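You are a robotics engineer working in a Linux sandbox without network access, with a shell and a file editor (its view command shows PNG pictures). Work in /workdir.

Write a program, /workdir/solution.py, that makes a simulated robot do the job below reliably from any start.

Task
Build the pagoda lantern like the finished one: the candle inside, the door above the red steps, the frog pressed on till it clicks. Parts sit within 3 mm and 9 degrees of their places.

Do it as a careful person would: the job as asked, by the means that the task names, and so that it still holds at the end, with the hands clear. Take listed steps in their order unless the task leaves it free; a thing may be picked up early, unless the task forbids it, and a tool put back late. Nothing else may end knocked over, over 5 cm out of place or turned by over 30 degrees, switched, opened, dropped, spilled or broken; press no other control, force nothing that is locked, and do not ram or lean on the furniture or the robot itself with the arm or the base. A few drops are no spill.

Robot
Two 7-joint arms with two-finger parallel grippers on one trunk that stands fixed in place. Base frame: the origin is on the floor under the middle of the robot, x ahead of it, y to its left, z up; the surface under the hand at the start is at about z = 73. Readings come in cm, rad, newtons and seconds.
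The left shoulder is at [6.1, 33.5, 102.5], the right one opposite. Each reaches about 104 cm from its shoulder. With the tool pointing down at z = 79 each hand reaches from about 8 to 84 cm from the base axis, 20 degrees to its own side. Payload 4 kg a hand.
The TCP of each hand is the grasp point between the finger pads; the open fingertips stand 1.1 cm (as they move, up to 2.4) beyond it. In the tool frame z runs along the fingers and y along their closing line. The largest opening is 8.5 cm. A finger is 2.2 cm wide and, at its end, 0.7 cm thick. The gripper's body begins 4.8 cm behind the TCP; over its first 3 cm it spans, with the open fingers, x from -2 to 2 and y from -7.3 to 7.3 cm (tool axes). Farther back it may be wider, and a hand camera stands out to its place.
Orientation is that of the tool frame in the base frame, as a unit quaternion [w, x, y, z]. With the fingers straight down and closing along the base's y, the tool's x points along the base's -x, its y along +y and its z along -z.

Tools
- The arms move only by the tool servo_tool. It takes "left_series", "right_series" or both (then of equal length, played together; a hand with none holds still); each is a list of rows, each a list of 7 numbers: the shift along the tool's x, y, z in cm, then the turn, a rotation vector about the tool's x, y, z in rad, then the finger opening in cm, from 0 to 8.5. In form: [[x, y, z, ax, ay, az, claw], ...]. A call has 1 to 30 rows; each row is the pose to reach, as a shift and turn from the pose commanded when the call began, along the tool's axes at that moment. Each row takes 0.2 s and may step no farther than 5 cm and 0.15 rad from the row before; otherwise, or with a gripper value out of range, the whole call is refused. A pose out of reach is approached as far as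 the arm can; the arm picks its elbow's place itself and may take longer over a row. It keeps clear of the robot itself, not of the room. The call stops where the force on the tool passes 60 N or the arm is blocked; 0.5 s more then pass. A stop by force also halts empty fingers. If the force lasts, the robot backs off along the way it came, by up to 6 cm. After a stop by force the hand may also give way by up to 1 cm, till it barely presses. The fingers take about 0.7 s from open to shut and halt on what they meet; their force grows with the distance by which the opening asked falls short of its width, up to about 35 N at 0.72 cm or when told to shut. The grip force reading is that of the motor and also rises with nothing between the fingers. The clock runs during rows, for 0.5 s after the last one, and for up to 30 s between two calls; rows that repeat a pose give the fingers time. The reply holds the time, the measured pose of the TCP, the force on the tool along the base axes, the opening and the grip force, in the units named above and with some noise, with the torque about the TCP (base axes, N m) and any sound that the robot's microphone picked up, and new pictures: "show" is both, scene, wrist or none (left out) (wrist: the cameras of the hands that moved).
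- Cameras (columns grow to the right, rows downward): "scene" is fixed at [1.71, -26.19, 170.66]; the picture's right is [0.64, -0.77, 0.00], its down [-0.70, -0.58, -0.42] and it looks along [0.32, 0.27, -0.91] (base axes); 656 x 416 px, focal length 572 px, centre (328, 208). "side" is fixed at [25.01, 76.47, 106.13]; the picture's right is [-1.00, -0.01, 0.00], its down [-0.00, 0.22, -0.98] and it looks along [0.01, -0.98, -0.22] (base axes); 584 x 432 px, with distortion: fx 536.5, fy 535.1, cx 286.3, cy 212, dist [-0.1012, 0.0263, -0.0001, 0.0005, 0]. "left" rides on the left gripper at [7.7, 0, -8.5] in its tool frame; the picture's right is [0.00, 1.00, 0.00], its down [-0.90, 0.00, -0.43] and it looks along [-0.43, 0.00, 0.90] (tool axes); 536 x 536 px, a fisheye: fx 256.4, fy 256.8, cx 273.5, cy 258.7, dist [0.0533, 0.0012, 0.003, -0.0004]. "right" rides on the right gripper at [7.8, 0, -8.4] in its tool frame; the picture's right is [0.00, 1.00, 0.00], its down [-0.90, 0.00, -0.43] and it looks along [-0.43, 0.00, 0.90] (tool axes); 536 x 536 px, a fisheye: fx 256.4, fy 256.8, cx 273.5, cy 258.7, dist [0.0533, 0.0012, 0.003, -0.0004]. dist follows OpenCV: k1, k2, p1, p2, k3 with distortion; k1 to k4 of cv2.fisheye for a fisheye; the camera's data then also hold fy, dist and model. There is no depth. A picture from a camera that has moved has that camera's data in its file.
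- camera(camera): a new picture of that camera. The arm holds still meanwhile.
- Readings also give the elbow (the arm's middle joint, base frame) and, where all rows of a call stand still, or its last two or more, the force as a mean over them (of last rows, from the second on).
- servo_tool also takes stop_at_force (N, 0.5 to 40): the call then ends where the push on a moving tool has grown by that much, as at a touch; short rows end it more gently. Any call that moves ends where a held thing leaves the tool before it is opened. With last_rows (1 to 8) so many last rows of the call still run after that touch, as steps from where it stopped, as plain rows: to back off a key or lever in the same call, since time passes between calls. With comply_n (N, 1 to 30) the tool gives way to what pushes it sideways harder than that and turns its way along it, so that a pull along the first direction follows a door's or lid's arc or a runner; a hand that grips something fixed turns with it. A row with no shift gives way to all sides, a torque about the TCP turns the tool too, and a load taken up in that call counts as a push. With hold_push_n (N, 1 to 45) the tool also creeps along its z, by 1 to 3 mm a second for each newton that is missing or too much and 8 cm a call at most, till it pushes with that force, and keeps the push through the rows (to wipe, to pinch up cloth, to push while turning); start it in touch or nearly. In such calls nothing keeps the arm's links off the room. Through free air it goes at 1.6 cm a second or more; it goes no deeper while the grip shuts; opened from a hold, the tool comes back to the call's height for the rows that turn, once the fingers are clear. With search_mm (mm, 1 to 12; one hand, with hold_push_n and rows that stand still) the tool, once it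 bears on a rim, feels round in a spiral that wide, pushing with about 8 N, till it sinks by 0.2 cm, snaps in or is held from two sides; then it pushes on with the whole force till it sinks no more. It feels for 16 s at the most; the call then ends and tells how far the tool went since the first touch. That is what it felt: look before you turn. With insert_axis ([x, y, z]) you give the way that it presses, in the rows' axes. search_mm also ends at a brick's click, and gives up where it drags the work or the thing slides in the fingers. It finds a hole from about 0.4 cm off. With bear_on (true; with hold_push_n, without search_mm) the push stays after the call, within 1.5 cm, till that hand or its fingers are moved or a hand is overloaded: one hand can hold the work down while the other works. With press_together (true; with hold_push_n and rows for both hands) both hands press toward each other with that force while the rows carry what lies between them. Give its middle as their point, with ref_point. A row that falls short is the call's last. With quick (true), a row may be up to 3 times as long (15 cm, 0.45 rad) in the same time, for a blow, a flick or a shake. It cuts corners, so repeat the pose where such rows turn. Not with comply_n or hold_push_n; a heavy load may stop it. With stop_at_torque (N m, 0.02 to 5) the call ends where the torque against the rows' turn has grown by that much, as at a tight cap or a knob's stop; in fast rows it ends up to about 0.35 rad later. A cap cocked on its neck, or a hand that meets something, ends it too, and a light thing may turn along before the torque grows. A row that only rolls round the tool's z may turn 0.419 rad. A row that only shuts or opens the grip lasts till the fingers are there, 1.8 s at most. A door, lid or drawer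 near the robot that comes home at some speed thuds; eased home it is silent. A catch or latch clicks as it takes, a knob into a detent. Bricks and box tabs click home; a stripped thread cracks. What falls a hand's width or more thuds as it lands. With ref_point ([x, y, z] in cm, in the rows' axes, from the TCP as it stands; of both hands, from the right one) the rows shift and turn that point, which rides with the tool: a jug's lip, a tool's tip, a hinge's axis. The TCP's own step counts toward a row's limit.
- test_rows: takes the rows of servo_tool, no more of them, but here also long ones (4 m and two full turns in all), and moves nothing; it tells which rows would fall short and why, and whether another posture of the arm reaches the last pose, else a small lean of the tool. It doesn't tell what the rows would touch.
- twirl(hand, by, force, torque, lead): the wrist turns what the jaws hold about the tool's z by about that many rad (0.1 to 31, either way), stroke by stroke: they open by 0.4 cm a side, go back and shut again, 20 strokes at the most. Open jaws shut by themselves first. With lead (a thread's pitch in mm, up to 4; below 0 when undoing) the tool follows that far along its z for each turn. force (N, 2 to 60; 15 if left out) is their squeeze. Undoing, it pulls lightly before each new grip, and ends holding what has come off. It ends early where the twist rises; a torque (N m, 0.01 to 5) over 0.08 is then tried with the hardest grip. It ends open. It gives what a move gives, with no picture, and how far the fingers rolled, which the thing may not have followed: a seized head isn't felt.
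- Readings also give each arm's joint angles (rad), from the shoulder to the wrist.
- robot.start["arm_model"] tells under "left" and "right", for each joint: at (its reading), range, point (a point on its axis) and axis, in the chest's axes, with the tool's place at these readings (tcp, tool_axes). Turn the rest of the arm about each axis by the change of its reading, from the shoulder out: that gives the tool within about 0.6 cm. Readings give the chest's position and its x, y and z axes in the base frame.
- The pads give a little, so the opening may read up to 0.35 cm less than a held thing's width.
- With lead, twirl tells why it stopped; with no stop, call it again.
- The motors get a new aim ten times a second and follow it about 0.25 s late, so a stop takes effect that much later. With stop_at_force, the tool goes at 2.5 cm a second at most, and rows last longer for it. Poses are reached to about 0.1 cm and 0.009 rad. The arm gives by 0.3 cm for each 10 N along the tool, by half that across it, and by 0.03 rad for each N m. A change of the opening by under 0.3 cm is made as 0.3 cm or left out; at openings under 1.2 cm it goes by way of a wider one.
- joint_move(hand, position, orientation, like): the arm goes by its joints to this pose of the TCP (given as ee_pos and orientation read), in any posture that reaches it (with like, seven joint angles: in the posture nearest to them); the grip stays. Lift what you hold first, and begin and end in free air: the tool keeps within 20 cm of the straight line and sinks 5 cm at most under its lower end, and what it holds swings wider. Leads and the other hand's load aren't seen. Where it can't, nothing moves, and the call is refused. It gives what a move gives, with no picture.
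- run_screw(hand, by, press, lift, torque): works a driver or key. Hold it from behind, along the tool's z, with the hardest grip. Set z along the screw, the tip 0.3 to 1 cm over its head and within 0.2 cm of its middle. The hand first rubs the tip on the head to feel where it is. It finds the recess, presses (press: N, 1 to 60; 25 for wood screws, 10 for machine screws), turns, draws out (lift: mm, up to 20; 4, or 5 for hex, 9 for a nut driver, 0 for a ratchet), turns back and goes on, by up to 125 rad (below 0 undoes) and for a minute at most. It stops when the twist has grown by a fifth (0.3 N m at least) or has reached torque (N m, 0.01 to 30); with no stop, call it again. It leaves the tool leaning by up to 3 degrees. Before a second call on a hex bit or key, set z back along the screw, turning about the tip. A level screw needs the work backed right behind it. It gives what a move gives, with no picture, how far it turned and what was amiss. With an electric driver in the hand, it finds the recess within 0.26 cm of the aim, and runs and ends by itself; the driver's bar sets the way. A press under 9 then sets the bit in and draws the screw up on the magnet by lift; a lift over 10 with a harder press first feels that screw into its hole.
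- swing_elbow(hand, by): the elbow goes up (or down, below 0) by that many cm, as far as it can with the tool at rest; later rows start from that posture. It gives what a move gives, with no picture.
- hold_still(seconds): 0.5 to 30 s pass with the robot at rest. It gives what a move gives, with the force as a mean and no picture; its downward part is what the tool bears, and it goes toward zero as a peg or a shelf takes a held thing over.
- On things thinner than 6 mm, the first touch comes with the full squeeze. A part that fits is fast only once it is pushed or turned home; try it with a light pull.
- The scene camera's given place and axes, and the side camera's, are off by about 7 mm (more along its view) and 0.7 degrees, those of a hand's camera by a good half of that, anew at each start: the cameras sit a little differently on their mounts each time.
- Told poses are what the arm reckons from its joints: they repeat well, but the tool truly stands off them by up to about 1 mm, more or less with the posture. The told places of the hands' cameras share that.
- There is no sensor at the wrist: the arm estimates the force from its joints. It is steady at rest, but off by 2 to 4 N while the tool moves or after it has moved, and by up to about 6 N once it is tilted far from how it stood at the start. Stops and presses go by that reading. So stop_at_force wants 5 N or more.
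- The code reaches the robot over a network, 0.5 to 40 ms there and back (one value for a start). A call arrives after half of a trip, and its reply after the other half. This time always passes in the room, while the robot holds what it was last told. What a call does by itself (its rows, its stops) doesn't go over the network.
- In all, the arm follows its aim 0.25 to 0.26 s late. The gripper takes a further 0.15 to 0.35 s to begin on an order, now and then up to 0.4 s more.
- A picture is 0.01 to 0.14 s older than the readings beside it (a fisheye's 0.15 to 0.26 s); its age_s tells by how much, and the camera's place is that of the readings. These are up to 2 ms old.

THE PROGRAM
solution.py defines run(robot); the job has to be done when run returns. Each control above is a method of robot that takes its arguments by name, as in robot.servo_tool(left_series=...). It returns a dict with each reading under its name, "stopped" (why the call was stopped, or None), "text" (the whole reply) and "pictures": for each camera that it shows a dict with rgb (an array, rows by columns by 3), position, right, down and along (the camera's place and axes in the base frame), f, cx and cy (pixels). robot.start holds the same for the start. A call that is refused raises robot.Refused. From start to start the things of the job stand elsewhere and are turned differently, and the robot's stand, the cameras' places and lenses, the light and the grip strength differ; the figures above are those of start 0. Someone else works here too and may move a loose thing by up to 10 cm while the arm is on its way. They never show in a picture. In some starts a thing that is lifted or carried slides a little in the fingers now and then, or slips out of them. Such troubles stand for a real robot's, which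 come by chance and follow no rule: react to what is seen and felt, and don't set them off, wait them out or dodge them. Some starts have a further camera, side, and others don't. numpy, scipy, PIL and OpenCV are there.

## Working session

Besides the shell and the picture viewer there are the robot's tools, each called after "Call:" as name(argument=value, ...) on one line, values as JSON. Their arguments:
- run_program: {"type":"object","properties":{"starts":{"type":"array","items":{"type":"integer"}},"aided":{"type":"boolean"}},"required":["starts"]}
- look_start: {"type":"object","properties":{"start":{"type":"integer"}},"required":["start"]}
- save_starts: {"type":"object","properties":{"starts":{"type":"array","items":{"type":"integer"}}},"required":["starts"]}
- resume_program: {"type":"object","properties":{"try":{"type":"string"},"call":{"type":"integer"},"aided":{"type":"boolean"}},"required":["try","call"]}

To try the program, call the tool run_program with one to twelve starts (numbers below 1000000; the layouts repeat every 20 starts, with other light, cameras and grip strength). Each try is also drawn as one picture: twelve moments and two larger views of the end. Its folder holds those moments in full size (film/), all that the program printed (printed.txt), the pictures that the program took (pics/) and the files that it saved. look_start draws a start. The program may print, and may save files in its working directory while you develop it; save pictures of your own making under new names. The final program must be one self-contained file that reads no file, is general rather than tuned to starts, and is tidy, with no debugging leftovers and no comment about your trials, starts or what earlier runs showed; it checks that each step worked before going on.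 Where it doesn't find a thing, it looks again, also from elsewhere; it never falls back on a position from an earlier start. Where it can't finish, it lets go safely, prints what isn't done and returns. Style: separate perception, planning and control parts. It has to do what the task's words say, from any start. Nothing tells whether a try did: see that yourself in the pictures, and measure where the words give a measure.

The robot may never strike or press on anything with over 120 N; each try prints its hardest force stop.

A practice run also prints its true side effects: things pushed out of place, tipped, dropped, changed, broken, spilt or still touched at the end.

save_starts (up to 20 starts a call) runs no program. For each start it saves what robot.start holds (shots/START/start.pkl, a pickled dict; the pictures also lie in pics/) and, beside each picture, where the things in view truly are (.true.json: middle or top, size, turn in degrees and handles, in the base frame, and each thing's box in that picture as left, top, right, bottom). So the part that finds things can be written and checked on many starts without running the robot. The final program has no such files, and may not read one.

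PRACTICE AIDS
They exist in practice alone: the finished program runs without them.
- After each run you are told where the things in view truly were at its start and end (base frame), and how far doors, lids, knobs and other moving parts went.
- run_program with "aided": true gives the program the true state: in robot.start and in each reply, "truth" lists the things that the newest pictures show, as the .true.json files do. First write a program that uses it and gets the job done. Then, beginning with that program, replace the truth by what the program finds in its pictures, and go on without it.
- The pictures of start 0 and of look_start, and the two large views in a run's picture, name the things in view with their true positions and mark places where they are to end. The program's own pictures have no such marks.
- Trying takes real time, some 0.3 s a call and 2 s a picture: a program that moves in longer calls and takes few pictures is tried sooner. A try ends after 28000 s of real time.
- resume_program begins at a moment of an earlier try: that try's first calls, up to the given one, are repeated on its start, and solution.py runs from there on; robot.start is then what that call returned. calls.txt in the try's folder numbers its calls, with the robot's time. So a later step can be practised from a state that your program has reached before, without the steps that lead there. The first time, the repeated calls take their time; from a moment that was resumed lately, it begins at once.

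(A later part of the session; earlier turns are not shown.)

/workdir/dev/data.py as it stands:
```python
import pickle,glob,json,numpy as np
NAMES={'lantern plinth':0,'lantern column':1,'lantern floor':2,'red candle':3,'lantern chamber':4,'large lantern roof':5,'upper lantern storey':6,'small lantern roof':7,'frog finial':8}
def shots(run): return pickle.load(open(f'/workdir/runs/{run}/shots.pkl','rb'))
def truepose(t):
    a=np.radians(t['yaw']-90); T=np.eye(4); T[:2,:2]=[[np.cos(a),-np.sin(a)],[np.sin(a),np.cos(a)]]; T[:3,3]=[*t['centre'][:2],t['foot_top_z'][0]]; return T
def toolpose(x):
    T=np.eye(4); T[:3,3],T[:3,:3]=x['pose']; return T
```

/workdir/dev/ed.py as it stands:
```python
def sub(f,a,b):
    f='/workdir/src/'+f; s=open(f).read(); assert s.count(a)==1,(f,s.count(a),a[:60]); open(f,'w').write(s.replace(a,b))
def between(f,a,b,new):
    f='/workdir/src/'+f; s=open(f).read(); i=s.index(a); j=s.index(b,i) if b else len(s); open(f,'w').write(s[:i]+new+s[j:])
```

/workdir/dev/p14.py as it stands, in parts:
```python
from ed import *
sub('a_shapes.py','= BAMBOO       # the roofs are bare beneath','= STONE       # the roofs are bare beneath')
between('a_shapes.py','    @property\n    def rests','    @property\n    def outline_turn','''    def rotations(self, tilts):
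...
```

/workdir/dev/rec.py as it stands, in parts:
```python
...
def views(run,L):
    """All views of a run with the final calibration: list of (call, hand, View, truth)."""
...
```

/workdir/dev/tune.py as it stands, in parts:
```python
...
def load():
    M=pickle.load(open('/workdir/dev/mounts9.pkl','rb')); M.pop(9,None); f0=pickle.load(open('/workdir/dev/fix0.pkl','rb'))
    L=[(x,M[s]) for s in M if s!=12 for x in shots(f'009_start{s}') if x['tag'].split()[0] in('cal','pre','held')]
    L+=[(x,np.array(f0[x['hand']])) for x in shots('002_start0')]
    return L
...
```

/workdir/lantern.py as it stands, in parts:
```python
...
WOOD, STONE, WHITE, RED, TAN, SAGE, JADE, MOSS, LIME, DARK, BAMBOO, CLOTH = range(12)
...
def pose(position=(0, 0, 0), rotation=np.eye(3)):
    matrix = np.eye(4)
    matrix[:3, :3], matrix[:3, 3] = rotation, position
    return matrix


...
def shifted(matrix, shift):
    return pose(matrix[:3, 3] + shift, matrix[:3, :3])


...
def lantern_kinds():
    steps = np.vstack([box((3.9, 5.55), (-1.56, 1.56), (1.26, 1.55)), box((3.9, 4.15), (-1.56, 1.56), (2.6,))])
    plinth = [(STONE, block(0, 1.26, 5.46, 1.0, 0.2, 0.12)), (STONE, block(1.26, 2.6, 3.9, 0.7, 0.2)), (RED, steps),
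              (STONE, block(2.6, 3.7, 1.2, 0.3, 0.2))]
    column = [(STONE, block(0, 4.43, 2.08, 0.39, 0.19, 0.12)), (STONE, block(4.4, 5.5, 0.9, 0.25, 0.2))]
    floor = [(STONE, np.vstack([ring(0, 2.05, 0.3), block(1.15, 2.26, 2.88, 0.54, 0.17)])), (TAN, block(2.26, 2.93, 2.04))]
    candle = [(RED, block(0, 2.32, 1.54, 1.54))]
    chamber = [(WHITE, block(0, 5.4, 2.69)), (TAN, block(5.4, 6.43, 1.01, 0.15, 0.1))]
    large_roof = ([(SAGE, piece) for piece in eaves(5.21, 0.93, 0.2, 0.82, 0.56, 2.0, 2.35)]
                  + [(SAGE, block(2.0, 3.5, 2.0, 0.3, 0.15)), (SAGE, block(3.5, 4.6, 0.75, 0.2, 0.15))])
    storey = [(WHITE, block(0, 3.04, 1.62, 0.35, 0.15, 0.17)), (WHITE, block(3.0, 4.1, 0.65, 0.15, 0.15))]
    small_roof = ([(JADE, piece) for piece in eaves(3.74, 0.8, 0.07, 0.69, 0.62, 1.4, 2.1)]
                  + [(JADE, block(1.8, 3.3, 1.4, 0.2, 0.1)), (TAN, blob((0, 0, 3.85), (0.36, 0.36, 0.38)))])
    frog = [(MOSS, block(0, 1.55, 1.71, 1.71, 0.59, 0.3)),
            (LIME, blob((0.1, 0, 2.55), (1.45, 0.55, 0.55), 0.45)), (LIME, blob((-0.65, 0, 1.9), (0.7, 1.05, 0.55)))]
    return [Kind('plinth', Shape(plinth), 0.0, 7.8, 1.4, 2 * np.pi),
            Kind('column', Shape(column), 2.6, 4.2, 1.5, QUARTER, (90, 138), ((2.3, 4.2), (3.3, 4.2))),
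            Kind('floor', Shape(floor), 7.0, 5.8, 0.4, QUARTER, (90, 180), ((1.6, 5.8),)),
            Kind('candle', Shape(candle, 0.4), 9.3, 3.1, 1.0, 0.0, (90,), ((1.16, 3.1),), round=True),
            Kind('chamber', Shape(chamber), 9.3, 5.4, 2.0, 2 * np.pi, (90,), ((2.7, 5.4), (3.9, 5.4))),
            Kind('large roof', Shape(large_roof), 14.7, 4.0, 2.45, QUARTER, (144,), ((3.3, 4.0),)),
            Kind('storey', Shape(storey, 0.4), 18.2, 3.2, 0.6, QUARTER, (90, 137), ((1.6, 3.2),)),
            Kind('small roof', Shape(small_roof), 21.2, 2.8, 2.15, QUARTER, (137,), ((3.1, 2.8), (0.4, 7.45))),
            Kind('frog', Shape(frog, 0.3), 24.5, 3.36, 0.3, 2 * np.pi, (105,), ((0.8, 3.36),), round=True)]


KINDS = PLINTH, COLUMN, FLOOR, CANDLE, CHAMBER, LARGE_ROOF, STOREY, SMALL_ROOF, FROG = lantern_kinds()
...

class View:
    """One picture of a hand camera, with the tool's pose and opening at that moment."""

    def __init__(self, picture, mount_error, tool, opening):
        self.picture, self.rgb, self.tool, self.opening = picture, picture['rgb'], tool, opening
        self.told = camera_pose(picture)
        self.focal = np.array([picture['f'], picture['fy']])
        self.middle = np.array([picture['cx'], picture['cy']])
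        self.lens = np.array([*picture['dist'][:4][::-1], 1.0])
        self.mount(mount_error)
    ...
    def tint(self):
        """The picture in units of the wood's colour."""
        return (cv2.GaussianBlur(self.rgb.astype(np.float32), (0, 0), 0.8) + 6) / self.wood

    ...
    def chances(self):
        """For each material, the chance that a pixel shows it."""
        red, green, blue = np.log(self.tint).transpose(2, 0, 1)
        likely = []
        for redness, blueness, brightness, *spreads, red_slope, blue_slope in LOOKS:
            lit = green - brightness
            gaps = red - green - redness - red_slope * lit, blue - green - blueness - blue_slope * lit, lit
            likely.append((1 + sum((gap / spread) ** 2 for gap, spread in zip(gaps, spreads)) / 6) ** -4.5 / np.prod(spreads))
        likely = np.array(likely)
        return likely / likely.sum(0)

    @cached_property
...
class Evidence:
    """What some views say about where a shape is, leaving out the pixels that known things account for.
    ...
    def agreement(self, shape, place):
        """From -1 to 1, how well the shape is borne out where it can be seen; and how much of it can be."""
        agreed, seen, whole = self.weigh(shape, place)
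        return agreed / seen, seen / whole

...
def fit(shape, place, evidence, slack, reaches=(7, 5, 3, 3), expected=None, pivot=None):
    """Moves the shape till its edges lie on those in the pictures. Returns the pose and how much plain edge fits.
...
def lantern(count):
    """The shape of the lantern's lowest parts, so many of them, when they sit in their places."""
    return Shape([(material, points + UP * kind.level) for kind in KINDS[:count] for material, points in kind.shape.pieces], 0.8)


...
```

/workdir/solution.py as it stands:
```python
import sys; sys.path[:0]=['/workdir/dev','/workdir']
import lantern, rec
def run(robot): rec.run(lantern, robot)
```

Call:
run_program(starts=[64,42,48,49,56,43], aided=true)

```text
start 64: the program ran to its end; ended at 300 s after 211 calls; force stops 0; side effects: none; picture: runs/015_start64/film.png
truly, at the start (base frame, cm): lantern plinth middle [56.4, -3.1, 74.8], turned 2.0 degrees; lantern column middle [49.3, -18.9, 75.7], turned 118.0 degrees; lantern floor middle [34.9, -0.9, 74.5], turned 21.0 degrees; red candle middle [38.4, -28.1, 74.2], turned 96.0 degrees; lantern chamber middle [62.2, -18.8, 76.2], turned -132.0 degrees; large lantern roof middle [49.0, 15.6, 75.3], turned -79.0 degrees; upper lantern storey middle [35.9, 9.0, 75.0], turned -9.0 degrees; small lantern roof middle [52.4, -28.7, 75.1], turned -84.0 degrees; frog finial middle [39.3, -20.8, 74.6], turned 136.0 degrees; finished pagoda lantern middle [62.7, 12.0, 86.9], turned -90.0 degrees; bamboo tray middle [45.0, 39.5, 73.9], turned -90.0 degrees
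truly, at the end (base frame, cm): lantern plinth middle [56.5, -3.1, 74.9], turned 2.0 degrees; lantern column middle [56.5, -3.0, 78.3], turned 92.0 degrees; lantern floor middle [56.5, -3.0, 81.5], turned 2.0 degrees; red candle middle [56.4, -3.0, 83.5], turned 97.0 degrees; lantern chamber middle [56.5, -3.0, 85.5], turned 3.0 degrees; large lantern roof middle [56.5, -3.0, 90.0], turned -87.0 degrees; upper lantern storey middle [56.5, -3.0, 93.3], turned 3.0 degrees; small lantern roof middle [56.5, -3.0, 96.3], turned -87.0 degrees; frog finial middle [56.5, -3.0, 99.1], turned 5.0 degrees; bamboo tray middle [45.0, 39.5, 73.9], turned -90.0 degrees
211 The lantern is finished.
calls 211 cpu 22 real 286

start 42: the program ran to its end; ended at 325 s after 222 calls; force stops 0; side effects: none; picture: runs/015_start42/film.png
truly, at the start (base frame, cm): lantern plinth middle [58.5, -3.5, 74.8], turned -35.0 degrees; lantern column middle [52.4, 9.3, 75.7], turned -62.0 degrees; lantern floor middle [39.6, -9.4, 74.5], turned 149.0 degrees; red candle middle [28.8, 11.9, 74.2], turned 99.0 degrees; lantern chamber middle [41.3, 0.3, 76.2], turned 15.0 degrees; large lantern roof middle [42.8, 23.4, 75.3], turned -95.0 degrees; upper lantern storey middle [31.1, 26.0, 75.0], turned -16.0 degrees; small lantern roof middle [49.7, -19.0, 75.1], turned -89.0 degrees; frog finial middle [62.8, -17.6, 74.6], turned -85.0 degrees; finished pagoda lantern middle [62.7, 17.0, 86.9], turned -90.0 degrees; bamboo tray middle [45.0, 44.5, 73.9], turned -90.0 degrees
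truly, at the end (base frame, cm): lantern plinth middle [58.5, -3.5, 74.9], turned -35.0 degrees; lantern column middle [58.5, -3.5, 78.3], turned -126.0 degrees; lantern floor middle [58.6, -3.5, 81.5], turned 145.0 degrees; red candle middle [58.5, -3.5, 83.5], turned 94.0 degrees; lantern chamber middle [58.6, -3.5, 85.5], turned -35.0 degrees; large lantern roof middle [58.6, -3.5, 90.0], turned -125.0 degrees; upper lantern storey middle [58.6, -3.5, 93.3], turned -36.0 degrees; small lantern roof middle [58.6, -3.5, 96.3], turned -125.0 degrees; frog finial middle [58.6, -3.5, 99.1], turned -36.0 degrees; bamboo tray middle [45.0, 44.5, 73.9], turned -90.0 degrees
222 The lantern is finished.
calls 222 cpu 23 real 301

start 48: the program ran to its end; ended at 365 s after 239 calls; force stops 0; side effects: none; picture: runs/015_start48/film.png
truly, at the start (base frame, cm): lantern plinth middle [64.5, 3.0, 74.8], turned -14.0 degrees; lantern column middle [44.0, 1.1, 75.7], turned 177.0 degrees; lantern floor middle [50.5, 9.3, 74.5], turned -78.0 degrees; red candle middle [55.2, -9.6, 74.2], turned 74.0 degrees; lantern chamber middle [48.3, -10.5, 76.2], turned 69.0 degrees; large lantern roof middle [59.3, 25.0, 75.3], turned -99.0 degrees; upper lantern storey middle [39.5, 25.6, 75.0], turned 32.0 degrees; small lantern roof middle [54.3, -21.8, 75.1], turned -73.0 degrees; frog finial middle [44.2, 16.6, 74.6], turned -105.0 degrees; finished pagoda lantern middle [72.7, 17.0, 86.9], turned -90.0 degrees; bamboo tray middle [55.0, 44.5, 73.9], turned -90.0 degrees
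truly, at the end (base frame, cm): lantern plinth middle [64.5, 3.0, 74.9], turned -14.0 degrees; lantern column middle [64.5, 3.1, 78.3], turned 166.0 degrees; lantern floor middle [64.5, 3.1, 81.5], turned -104.0 degrees; red candle middle [64.5, 3.1, 83.5], turned 60.0 degrees; lantern chamber middle [64.5, 3.1, 85.5], turned -14.0 degrees; large lantern roof middle [64.6, 3.1, 90.0], turned -104.0 degrees; upper lantern storey middle [64.5, 3.1, 93.3], turned -14.0 degrees; small lantern roof middle [64.5, 3.0, 96.3], turned -104.0 degrees; frog finial middle [64.5, 3.0, 99.1], turned -16.0 degrees; bamboo tray middle [55.0, 44.5, 73.9], turned -90.0 degrees
239 The lantern is finished.
calls 239 cpu 24 real 338

start 49: the program ran to its end; ended at 372 s after 245 calls; force stops 0; side effects: none; picture: runs/015_start49/film.png
truly, at the start (base frame, cm): lantern plinth middle [59.6, -16.8, 74.8], turned 104.0 degrees; lantern column middle [69.7, -30.5, 75.7], turned 119.0 degrees; lantern floor middle [42.6, -4.7, 74.5], turned -94.0 degrees; red candle middle [34.4, -2.3, 74.2], turned -156.0 degrees; lantern chamber middle [40.2, -34.8, 76.2], turned -166.0 degrees; large lantern roof middle [52.1, 7.2, 75.3], turned -97.0 degrees; upper lantern storey middle [36.5, 18.1, 75.0], turned 152.0 degrees; small lantern roof middle [49.8, -32.4, 75.1], turned -109.0 degrees; frog finial middle [38.8, -14.9, 74.6], turned -140.0 degrees; finished pagoda lantern middle [67.7, 7.0, 86.9], turned -90.0 degrees; bamboo tray middle [50.0, 34.5, 73.9], turned -90.0 degrees
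truly, at the end (base frame, cm): lantern plinth middle [59.6, -16.8, 74.9], turned 104.0 degrees; lantern column middle [59.6, -16.8, 78.3], turned 104.0 degrees; lantern floor middle [59.6, -16.7, 81.5], turned -76.0 degrees; red candle middle [59.5, -16.6, 83.5], turned -142.0 degrees; lantern chamber middle [59.6, -16.7, 85.5], turned 104.0 degrees; large lantern roof middle [59.6, -16.7, 90.0], turned -76.0 degrees; upper lantern storey middle [59.6, -16.7, 93.3], turned 104.0 degrees; small lantern roof middle [59.7, -16.7, 96.3], turned -76.0 degrees; frog finial middle [59.7, -16.7, 99.1], turned 104.0 degrees; bamboo tray middle [50.0, 34.5, 73.9], turned -90.0 degrees
146 things round the storey are no longer in their places
245 The lantern is finished.
calls 245 cpu 26 real 346

start 56: the program ran to its end; ended at 590 s after 369 calls; force stops 0; side effects: none; picture: runs/015_start56/film.png
truly, at the start (base frame, cm): lantern plinth middle [69.7, -9.0, 74.8], turned 5.0 degrees; lantern column middle [67.6, -23.1, 75.7], turned 25.0 degrees; lantern floor middle [39.1, 14.1, 74.5], turned -116.0 degrees; red candle middle [54.7, -7.4, 74.2], turned 147.0 degrees; lantern chamber middle [53.1, -15.9, 76.2], turned -137.0 degrees; large lantern roof middle [58.1, 5.9, 75.3], turned -62.0 degrees; upper lantern storey middle [43.9, 3.4, 75.0], turned -94.0 degrees; small lantern roof middle [55.5, -29.5, 75.1], turned -76.0 degrees; frog finial middle [38.3, -10.2, 74.6], turned -144.0 degrees; finished pagoda lantern middle [72.7, 7.0, 86.9], turned -90.0 degrees; bamboo tray middle [55.0, 34.5, 73.9], turned -90.0 degrees
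truly, at the end (base frame, cm): lantern plinth middle [69.7, -9.1, 74.9], turned 5.0 degrees; lantern column middle [69.7, -9.0, 78.3], turned 4.0 degrees; lantern floor middle [69.7, -9.0, 81.5], turned -176.0 degrees; red candle middle [69.7, -9.0, 83.5], turned 160.0 degrees; lantern chamber middle [69.8, -9.0, 85.5], turned 4.0 degrees; large lantern roof middle [69.8, -9.0, 90.0], turned -85.0 degrees; upper lantern storey middle [69.8, -8.9, 93.3], turned -85.0 degrees; small lantern roof middle [69.8, -9.0, 96.3], turned -85.0 degrees; frog finial middle [69.8, -9.0, 99.1], turned 5.0 degrees
41 the tower is no longer in its place
104 stopped in row 20 (right hand): the held thing left the tool; the commanded
128 Standing the floor on an open spot.
135 stopped in row 8 (right hand): the held thing left the tool; the commanded 
159 Standing the floor on an open spot.
369 The lantern is finished.
calls 369 cpu 47 real 570

start 43: the program ran to its end; ended at 281 s after 204 calls; force stops 0; side effects: none; picture: runs/015_start43/film.png
truly, at the start (base frame, cm): lantern plinth middle [42.3, -8.9, 74.8], turned -55.0 degrees; lantern column middle [61.1, -3.1, 75.7], turned 124.0 degrees; lantern floor middle [47.0, 6.3, 74.5], turned -126.0 degrees; red candle middle [65.6, -27.9, 74.2], turned 115.0 degrees; lantern chamber middle [30.6, -26.1, 76.2], turned 85.0 degrees; large lantern roof middle [48.1, 19.7, 75.3], turned -68.0 degrees; upper lantern storey middle [30.4, -1.3, 75.0], turned 49.0 degrees; small lantern roof middle [44.2, -23.0, 75.1], turned -82.0 degrees; frog finial middle [35.5, 24.7, 74.6], turned -177.0 degrees; finished pagoda lantern middle [62.7, 12.0, 86.9], turned -90.0 degrees; bamboo tray middle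 [45.0, 39.5, 73.9], turned -90.0 degrees
truly, at the end (base frame, cm): lantern plinth middle [42.3, -8.9, 74.9], turned -55.0 degrees; lantern column middle [42.3, -8.9, 78.3], turned 125.0 degrees; lantern floor middle [42.3, -8.8, 81.5], turned -145.0 degrees; red candle middle [42.3, -8.8, 83.5], turned 119.0 degrees; lantern chamber middle [42.3, -8.8, 85.5], turned -55.0 degrees; large lantern roof middle [42.4, -8.8, 90.0], turned -55.0 degrees; upper lantern storey middle [42.3, -8.8, 93.3], turned 35.0 degrees; small lantern roof middle [42.3, -8.8, 96.3], turned -55.0 degrees; frog finial middle [42.3, -8.8, 99.1], turned -54.0 degrees; bamboo tray middle [45.0, 39.5, 73.9], turned -90.0 degrees
204 The lantern is finished.
calls 204 cpu 22 real 270
```

```bash
cd /workdir; cat runs/015_start56/log.txt | cut -c1-170 | head -120
```

```text
  9 survey 3 built 1 missing [] tipped []
 24 calib [-0.49 -0.08 -0.48] [-0.29  0.34 -0.41] 427
 24 survey 3 built 1 missing [] tipped []
 27   tower True [69.7  -8.98] -85.6 err [-0.    0.02  0.  ] -1 tilt 0
 27 plan column ('right', '', array([-155.,    8.]), array([-21.,  -0.]), 6.0, 0) 
 30   refine column True err [-0.   -0.03 -0.  ] 1 tilt 0
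 36   hold moved [ 0.02 -0.02 -0.  ] [-0.  -0.   0.1] bias [ 0. -0.  0.]
 38   slid True [0.01 0.   0.03] [ 0.   0.2 -0.1]
 38   tower True [69.73 -8.98] -85.2 err [0.03 0.02 0.  ] 0 tilt 0
 41   slid True [0.03 0.   0.04] [ 0.   0.2 -0.1]
 41   tower False [69.73 -8.98] -85.2 err [0.03 0.02 0.  ] 0 tilt 0
 41 Setback: the tower is no longer in its place
 44   push 5 True gap -2.31 [ 1.3 -1.6  0. ] 
 45   push 6 True gap -2.34 [ 0.8 -1.2  1. ] 
 55 survey 3 built 1 missing [] tipped []
 58   tower True [69.7  -8.99] -85.5 err [0.   0.01 0.  ] 0 tilt 0
 70 EXAMINE column 4 True err [ 0.03 -0.08 -0.  ] 0 tilt 0
 70 plan column ('right', '', array([365.,  -8.]), array([-0.,  0.]), 6.0, 0) 
 74   refine column True err [ 0.03 -0.08 -0.  ] 1 tilt 0
 80   hold moved [ 0.07  0.03 -0.  ] [ 0. -0. -0.] bias [0. 0. 0.]
 83   slid True [ 0.    0.   -0.02] [-0.1 -0.   0. ]
 83   tower True [69.65 -9.03] -85.5 err [-0.05 -0.03  0.  ] 0 tilt 0
 87   slid True [ 0.    0.   -0.02] [-0.2 -0.   0. ]
 87   tower True [69.63 -9.05] -85.3 err [-0.07 -0.05  0.  ] 0 tilt 0
 89   push 5 True gap -0.06 [ 0.7 -2.8  0.5] 
 90   push 6 True gap -0.07 [-0.8 -3.4  1.3] 
 93   tower True [69.68 -9.01] -85.7 err [ 0.08 -0.01  0.  ] -1 tilt 0
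 93   top True err [ 0.08 -0.01  0.  ] 0 tilt 0
 93 The column is in place.
 93 plan floor ('right', '', array([-26.,  -8.]), array([30.,  0.]), 7.6, 0) 
 96   refine floor True err [ 0.06 -0.12  0.  ] 0 tilt 0
103   hold moved [-0.04  0.01  0.  ] [-0. -0. -0.] bias [ 0.  0. -0.]
104 Setback: stopped in row 20 (right hand): the held thing left the tool; the commanded pose is now the measured one
111 survey 3 built 2 missing [] tipped []
123 EXAMINE floor 4 True cerr [ 0.02 -0.05 -0.13] tilt 147 true 148 z 75.3
123 plan floor ('right', 'reform', array([-76., -20.]), array([ 0., 80.]), 7.6, 68) 
125   joint_move [ 0.07  0.41 -0.85  1.31  0.31  1.56  1.77] [ 0.23  0.38 -0.65  1.03  0.23  1.79  1.86]
128   refine floor True cerr [-0.03 -0.07 -0.12] tilt 148 true 148 z 75.3
128 Standing the floor on an open spot.
135 Setback: stopped in row 8 (right hand): the held thing left the tool; the commanded pose is now the measured one
142 survey 3 built 2 missing [] tipped []
154 EXAMINE floor 4 True cerr [ 0.   -0.01 -0.15] tilt 149 true 150 z 75.3
154 plan floor ('right', 'reform', array([-105.,  -10.]), array([ 0., 70.]), 7.6, 79) 
156   joint_move [ 0.56  0.3  -0.07  1.32  0.02  1.52  1.54] [ 0.65  0.31  0.07  1.05 -0.02  1.78  1.58]
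159   refine floor True cerr [-0.03  0.06 -0.14] tilt 149 true 150 z 75.3
159 Standing the floor on an open spot.
167   push 5 True gap -4.34 [ 2.6 -1.9  0.1] 
168   push 6 True gap -4.35 [ 3.3 -2.2  1. ] 
178 survey 3 built 2 missing [] tipped []
190 EXAMINE floor 4 True err [-0. -0.  0.] 0 tilt 0
190 plan floor ('right', '', array([344.,  -8.]), array([20.,  0.]), 7.6, 0) 
194   refine floor True err [-0.01 -0.01  0.  ] 0 tilt 0
199   hold moved [-0.01  0.09  0.  ] [-0.   0.   0.3] bias [ 0. -0. -0.]
202   slid True [-0.01 -0.    0.01] [ 0.   0.3 -0. ]
202   tower True [69.72 -9.09] -85.8 err [0.02 0.01 0.  ] -1 tilt 0
205   slid True [-0.    0.    0.01] [ 0.   0.1 -0. ]
205   tower True [69.72 -9.08] -85.8 err [0.02 0.02 0.  ] -1 tilt 0
206   push 5 True gap -0.02 [ 0.7 -1.1  2.2] 
207   push 6 True gap -0.02 [ 0.5 -1.3  2.4] 
208   push 7 True gap -0.03 [ 0.4 -0.9  2.3] 
211   tower True [69.78 -9.14] -85.7 err [ 0.08 -0.04  0.  ] -1 tilt 0
211   top True err [ 0.08 -0.14  0.  ] 0 tilt 0
211 The floor is in place.
228 EXAMINE candle 4 True err [ 0.02 -0.08  0.  ] 0 tilt 0
228 plan candle ('right', '', array([-306.,   -8.]), array([10.,  0.]), 4.9, 0) 
231   refine candle True err [ 0.07 -0.08  0.  ] 0 tilt 0
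237   hold moved [0.09 0.01 0.  ] [-0. -0.  0.] bias [ 0.  0. -0.]
239   slid True [ 0.01 -0.03  0.02] [-0.1 -0.  -0. ]
239   tower True [69.76 -9.08] -85.3 err [0.06 0.02 0.  ] 0 tilt 0
242   slid True [ 0.02 -0.07  0.06] [-0.3 -0.  -0. ]
242   tower True [69.75 -9.07] -85.2 err [0.05 0.03 0.  ] 0 tilt 0
245   push 5 True gap 0.05 [ 1.  -2.4  2.1] 
246   push 6 True gap 0.04 [ 1.3 -2.2  1.5] 
249   tower True [69.76 -8.99] -85.1 err [0.06 0.11 0.  ] 0 tilt 0
249   top True err [0.16 0.01 0.  ] 0 tilt 0
249 The candle is in place.
254   refine chamber True err [ 0.01 -0.06  0.  ] -90 tilt 0
254   face chamber True err [ 0.01 -0.06  0.  ] 0 tilt 0
254 plan chamber ('right', '', array([-137.,   -8.]), array([142.,   0.]), 7.2, 0) 
257   refine chamber True err [0.08 0.08 0.  ] 0 tilt 0
262   hold moved [-0.03 -0.01  0.  ] [-0.   0.   0.1] bias [-0. -0.  0.]
265   slid True [ 0.   -0.   -0.01] [0.1 0.  0. ]
265   tower True [69.73 -9.04] -85.6 err [0.03 0.06 0.  ] -1 tilt 0
268   slid True [ 0.    0.   -0.01] [ 0.2  0.  -0. ]
268   tower True [69.75 -9.1 ] -85.7 err [ 0.05 -0.    0.  ] -1 tilt 0
271   push 5 True gap 0.01 [-1.6 -2.2  1.1] 
272   push 6 True gap 0.00 [-0.6 -1.5  0.6] 
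275   tower True [69.73 -9.05] -85.6 err [0.03 0.05 0.  ] -1 tilt 0
275   top True err [-0.07 -0.05  0.  ] 0 tilt 0
277   door True
277 The chamber is in place.
277 plan large roof ('right', '', array([28., -8.]), array([-23.,  -0.]), 5.8, 0) 
279   refine large roof True err [ 0.06 -0.08  0.  ] 0 tilt 0
284   hold moved [-0.02 -0.12  0.  ] [-0.  -0.   0.1] bias [ 0.   -0.    0.07]
286   slid True [-0.05  0.01 -0.01] [0.  0.5 0. ]
286   tower True [69.77 -9.12] -85.5 err [ 0.07 -0.02  0.  ] 0 tilt 0
289   slid True [-0.03  0.01 -0.02] [0.  0.4 0.1]
289   tower True [69.76 -9.06] -85.3 err [0.06 0.04 0.  ] 0 tilt 0
291   push 5 True gap -0.01 [ 1.4 -1.9  0.9] 
292   push 6 True gap -0.01 [ 1.6 -1.5  1.1] 
295   tower True [69.78 -9.07] -85.4 err [0.08 0.03 0.  ] 0 tilt 0
295   top True err [-0.02 -0.07  0.  ] 0 tilt 0
295 The large roof is in place.
295 plan storey ('right', '', array([-5., -8.]), array([10.,  0.]), 5.0, 0) 
297   refine storey True err [-0.02 -0.11  0.  ] 0 tilt 0
303   hold moved [-0.08  0.05 -0.  ] [-0.   0.   0.1] bias [-0.   -0.07 -0.07]
306   slid True [ 0.   -0.02 -0.04] [-0.2 -0.  -0. ]
306   tower True [69.8  -9.04] -85.3 err [0.1  0.06 0.  ] 0 tilt 0
309   slid True [ 0.   -0.04 -0.06] [-0.4 -0.  -0. ]
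309   tower True [69.76 -9.06] -85.2 err [0.06 0.04 0.  ] 0 tilt 0
311   push 5 True gap -0.02 [ 2.5 -0.8  1.5] 
312   push 6 True gap -0.04 [ 2.2 -1.1  1.3] 
315   tower True [69.81 -9.03] -85.4 err [0.11 0.07 0.  ] 0 tilt 0
315   top True err [ 0.11 -0.03  0.  ] 1 tilt 0
315 The storey is in place.
315 plan small roof ('right', '', array([ 14., -16.]), array([-9., -0.]), 4.6, 0) 
317   refine small roof True err [ 0.02 -0.1  -0.  ] 0 tilt 0
322   hold moved [-0.01 -0.01  0.  ] [ 0.  0. -0.] bias [-0.06 -0.01  0.1 ]
324   slid True [ 0.01 -0.01 -0.02] [-0.  -0.2 -0. ]
324   tower True [69.78 -9.04] -85.1 err [0.08 0.06 0.  ] 0 tilt 0
```

View /workdir/runs/015_start56/film.png

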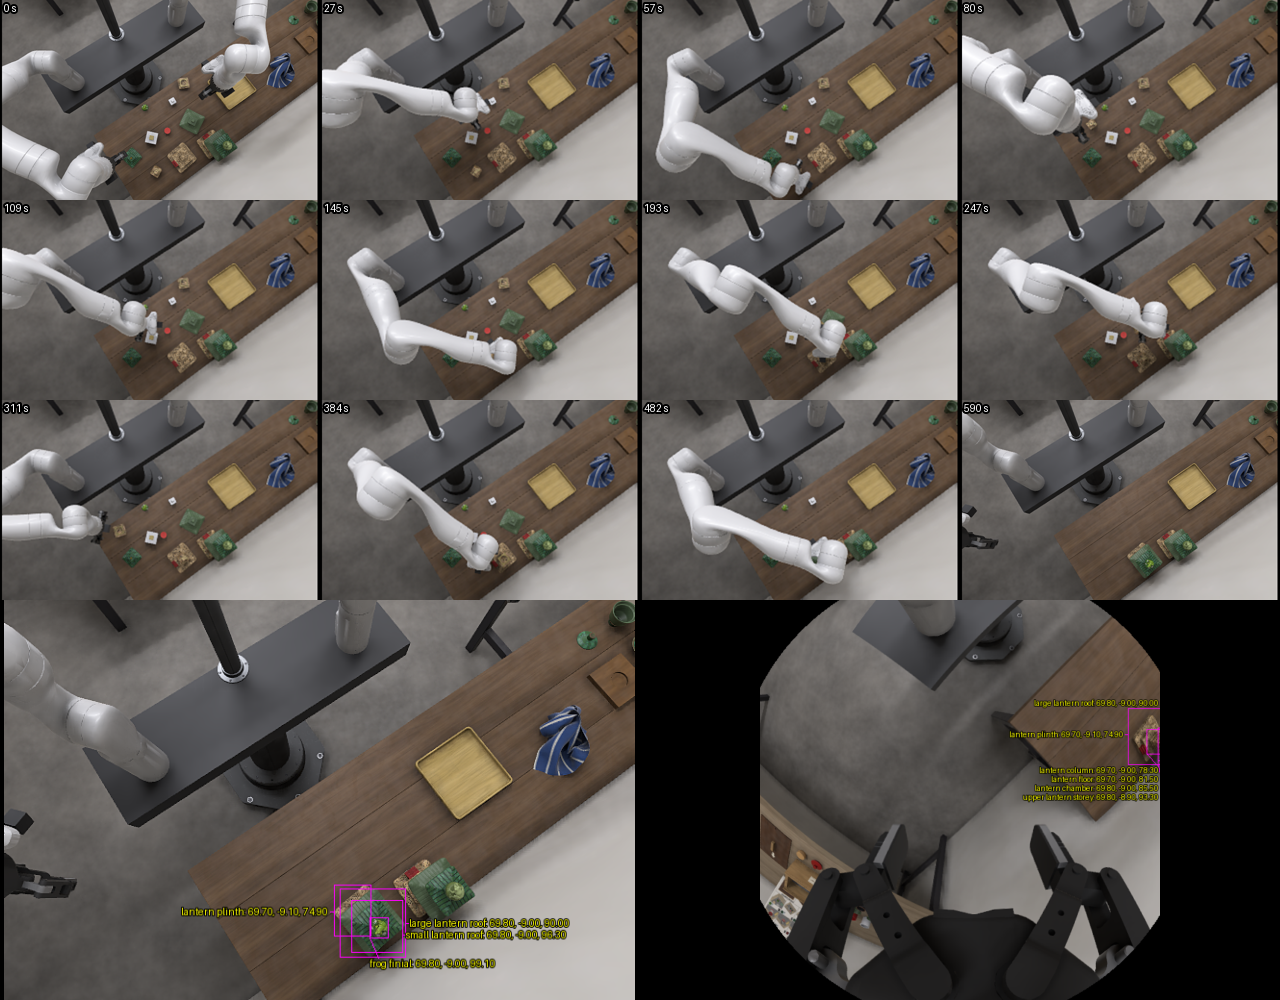

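```bash
cd /workdir/dev; cat draw.py; cat mont.py; cat replay.py; cat > t41.py <<'E'
import sys; sys.path[:0]=['/workdir','/workdir/dev']
import lantern as L, rec, cv2, numpy as np
V=rec.views('015_start56',L)
cv2.imwrite('/workdir/pics/m.png',np.hstack([V[38].rgb,V[41].rgb])[:,:,::-1])
E
python t41.py
```

```text
from lantern import *
def overlay(view,items,centre=None,half=90,zoom=3):
    if centre is None: centre=apply(items[0][1],items[0][0].centre)
    c=np.round(view.project(np.array(centre,float))).astype(int)
    M=np.array([[zoom,0,-(c[0]-half)*zoom],[0,zoom,-(c[1]-half)*zoom]],np.float32)
    im=cv2.warpAffine(view.rgb,M,(int(2*half*zoom),)*2,flags=cv2.INTER_CUBIC)
    im=np.clip(im*(105/view.wood[1]),0,255).astype(np.uint8)
    for it in items:
        sh,P=it[:2]; col=it[2] if len(it)>2 else (0,255,255)
        pts,_,_=outline(sh,P,view)
        for u in view.project(apply(P,pts)):
            u=(u-c+half)*zoom; cv2.circle(im,(int(round(u[0])),int(round(u[1]))),1,col,-1)
    return im
import numpy as np, cv2
def montage(ims,cols,name,labels=None):
    h=max(i.shape[0] for i in ims); w=max(i.shape[1] for i in ims)
    rows=-(-len(ims)//cols); W=np.zeros((rows*h,cols*w,3),np.uint8)
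    for k,i in enumerate(ims):
        i=np.ascontiguousarray(i if i.ndim==3 else np.dstack([i]*3)).copy()
        if labels: cv2.putText(i,str(labels[k]),(3,14),0,.5,(255,255,0),1)
        W[k//cols*h:k//cols*h+i.shape[0],k%cols*w:k%cols*w+i.shape[1]]=i
    cv2.imwrite(name,W[...,::-1])
import sys; sys.path[:0]=['/workdir/dev','/workdir']
import lantern as L, rec
try: rec.run(L,rec.Replay(sys.argv[1],int(sys.argv[2]) if len(sys.argv)>2 else 1e9),save=False)
except rec.End: pass
```

View /workdir/pics/m.png

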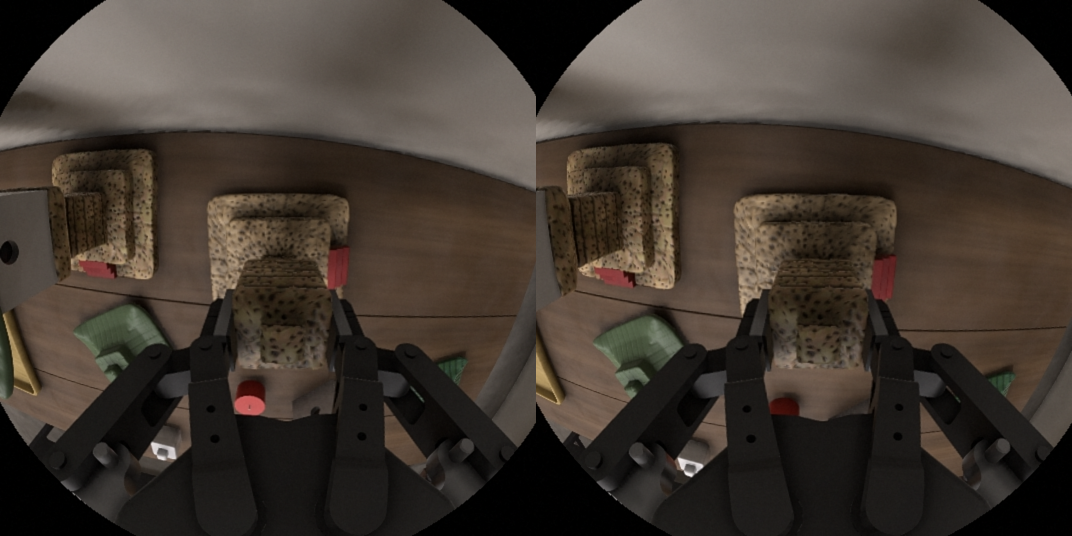

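```bash
cd /workdir/dev; cat > t41.py <<'E'
import sys; sys.path[:0]=['/workdir','/workdir/dev']
import lantern as L, rec, cv2, numpy as np
from data import truepose
V=rec.views('015_start56',L)
ims=[]
for i in (38,41):
    v=V[i]; print(v.wood)
    ims.append(np.dstack([v.chances[L.STONE],v.chances[L.WOOD],v.chances[[L.TAN,L.DARK,L.WHITE]].sum(0)])*255)
    T=truepose(v.truth['lantern plinth'])
    print(L.Evidence([v],None).agreement(L.lantern(1),T))
    r,g,b=np.log(v.tint).transpose(2,0,1)
    for name,sl in (('plinth',np.s_[200:250,230:330]),('wood right',np.s_[180:300,400:470]),('wood left',np.s_[160:280,160:195]),('sample',np.s_[160:270,112:140])):
        print(name,np.median((r-g)[sl]).round(3),np.median((b-g)[sl]).round(3),np.median(g[sl]).round(2), 'texture',(g-cv2.GaussianBlur(g,(0,0),3))[sl].std().round(3))
cv2.imwrite('/workdir/pics/m.png',np.hstack(ims).astype(np.uint8)[:,:,::-1])
E
python t41.py
```

```text
[80.13 63.87 50.49]
(np.float64(0.4796880109352234), np.float64(0.8521615289178432))
plinth -0.039 -0.042 0.05 texture 0.122
wood right 0.009 -0.002 0.01 texture 0.013
wood left -0.022 0.055 0.08 texture 0.017
sample -0.028 -0.059 0.08 texture 0.145
[81.47 64.89 51.3 ]
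(np.float64(0.3061979706921821), np.float64(0.7982234217062476))
plinth -0.033 -0.059 -0.24 texture 0.121
wood right 0.005 0.004 0.02 texture 0.012
wood left -0.022 0.053 0.15 texture 0.012
sample -0.045 -0.064 0.28 texture 0.15
```

View /workdir/pics/m.png

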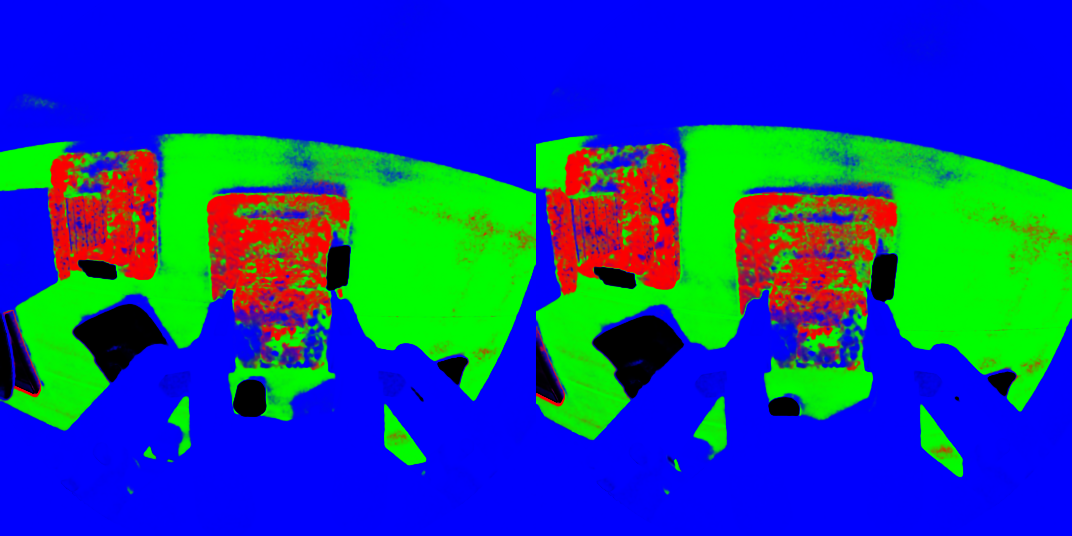

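```bash
cd /workdir/dev; cp ../lantern.py lantern_v15.py; cat > p15.py <<'E'
from ed import *
sub('b_camera.py',"""        likely = np.array(likely)
        return""","""        likely = np.array(likely)
        likely[WOOD] /= 1 + (speckle(green) / 0.02) ** 4
        return""")
sub('b_camera.py',"""class View:
""","""def speckle(shade):
    \"\"\"How mottled the picture is round each pixel; single edges and lines don't count.\"\"\"
    detail = cv2.GaussianBlur(np.abs(shade - cv2.GaussianBlur(shade, (0, 0), 2.5)), (0, 0), 2)
    return cv2.dilate(cv2.erode(detail, np.ones((17, 17))), np.ones((9, 9)))


class View:
""")
sub('a_shapes.py',"(90, 180), ((1.6","(90, 148), ((1.6")
E
python p15.py; ../build.sh; python t41.py
cat > agtest.py <<'E'
import sys,glob,importlib; sys.path[:0]=['/workdir','/workdir/dev']
import rec, numpy as np
from data import truepose, NAMES
L=importlib.import_module(sys.argv[1])
rows=[]
for run in sys.argv[2:]:
  for d in sorted(glob.glob('/workdir/runs/'+run)):
    V=rec.views(d.split('/')[-1],L)
    for i,v in list(V.items())[9:30]:
        things={NAMES[n]:truepose(t) for n,t in v.truth.items() if n in NAMES and t['tilt']<2}
        for k in (0,1,2):
            if k in things and things[k][2,3]<73.2 and np.linalg.norm(things[k][:3,3]-v.eye)<30:
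                ev=L.Evidence([v],None,[(L.KINDS[j].shape,p) for j,p in things.items() if j!=k])
                a,s=ev.agreement(L.KINDS[k].shape,things[k])
                if s>.4:
                    P,m=L.fit(L.KINDS[k].shape,L.shifted(things[k],[.2,-.2,0]),ev,L.ON_TABLE)
                    rows.append((k,a,np.linalg.norm((P-things[k])[:2,3]),m))
        v.__dict__.pop('chances',None)
rows=np.array(rows)
for k in (0,1,2):
    r=rows[rows[:,0]==k]; print(k,len(r),'agree',np.percentile(r[:,1],[0,5,25,50]),'err',np.percentile(r[:,2],[50,90,100]).round(3).tolist(),'merit',r[:,3].mean().round(1))
E
python agtest.py lantern_v15 '015*' '012*' > /tmp/o1 & python agtest.py lantern '015*' '012*' > /tmp/o2; wait; cat /tmp/o1 /tmp/o2
```

```text
[80.13 63.87 50.49]
(np.float64(0.8025893655801316), np.float64(0.8521615289178432))
plinth -0.039 -0.042 0.05 texture 0.122
wood right 0.009 -0.002 0.01 texture 0.013
wood left -0.022 0.055 0.08 texture 0.017
sample -0.028 -0.059 0.08 texture 0.145
[81.47 64.89 51.3 ]
(np.float64(0.6614321999515843), np.float64(0.7982234217062476))
plinth -0.033 -0.059 -0.24 texture 0.121
wood right 0.005 0.004 0.02 texture 0.012
wood left -0.022 0.053 0.15 texture 0.012
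sample -0.045 -0.064 0.28 texture 0.15
0 229 agree [0.29 0.59 0.82 0.89] err [0.093, 0.19, 0.63] merit 110.9
1 57 agree [0.24 0.36 0.5  0.69] err [0.116, 0.209, 0.38] merit 62.5
2 75 agree [0.39 0.43 0.53 0.59] err [0.135, 0.227, 0.276] merit 112.1
0 229 agree [0.73 0.84 0.92 0.96] err [0.093, 0.186, 0.62] merit 110.6
1 57 agree [0.51 0.62 0.68 0.83] err [0.112, 0.202, 0.376] merit 65.5
2 75 agree [0.56 0.6  0.67 0.69] err [0.136, 0.215, 0.269] merit 114.4
```

View /workdir/pics/m.png

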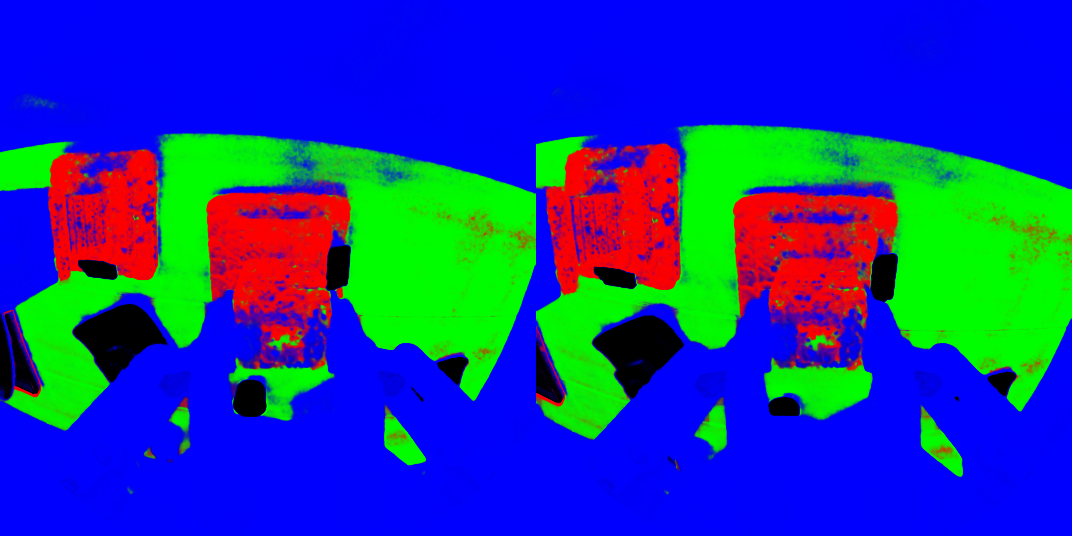

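```bash
cd /workdir/dev; cat > sptest.py <<'E'
import sys,glob,pickle; sys.path[:0]=['/workdir','/workdir/dev']
import lantern as L, numpy as np, cv2, rec
out=[]
fs=sorted(glob.glob('/workdir/shots/*/start.pkl'))
for f in fs:
    s=pickle.load(open(f,'rb'))
    for h in ('right','left'):
        T=L.pose(s[h+'_ee_pos'],L.Rotation.from_quat(np.roll(s[h+'_orientation'],-1)).as_matrix())
        v=L.View(s['pictures'][h],np.zeros(6),T,8.5)
        g=np.log(v.tint[...,1]); sp=L.speckle(g); w=(v.chances[L.WOOD]>.5)&v.clear
        out.append((np.median(sp[w]),np.percentile(sp[w],95),w.sum()))
out=np.array(out); print(len(out)); print(np.percentile(out,[0,50,90,100],axis=0).round(4).tolist())
E
python sptest.py; cd ..; cp lantern.py solution.py
```

```text
80
[[0.0055, 0.0136, 35948.0], [0.0081, 0.0171, 67759.5], [0.0106, 0.0198, 87350.5], [0.0115, 0.0217, 90526.0]]
```

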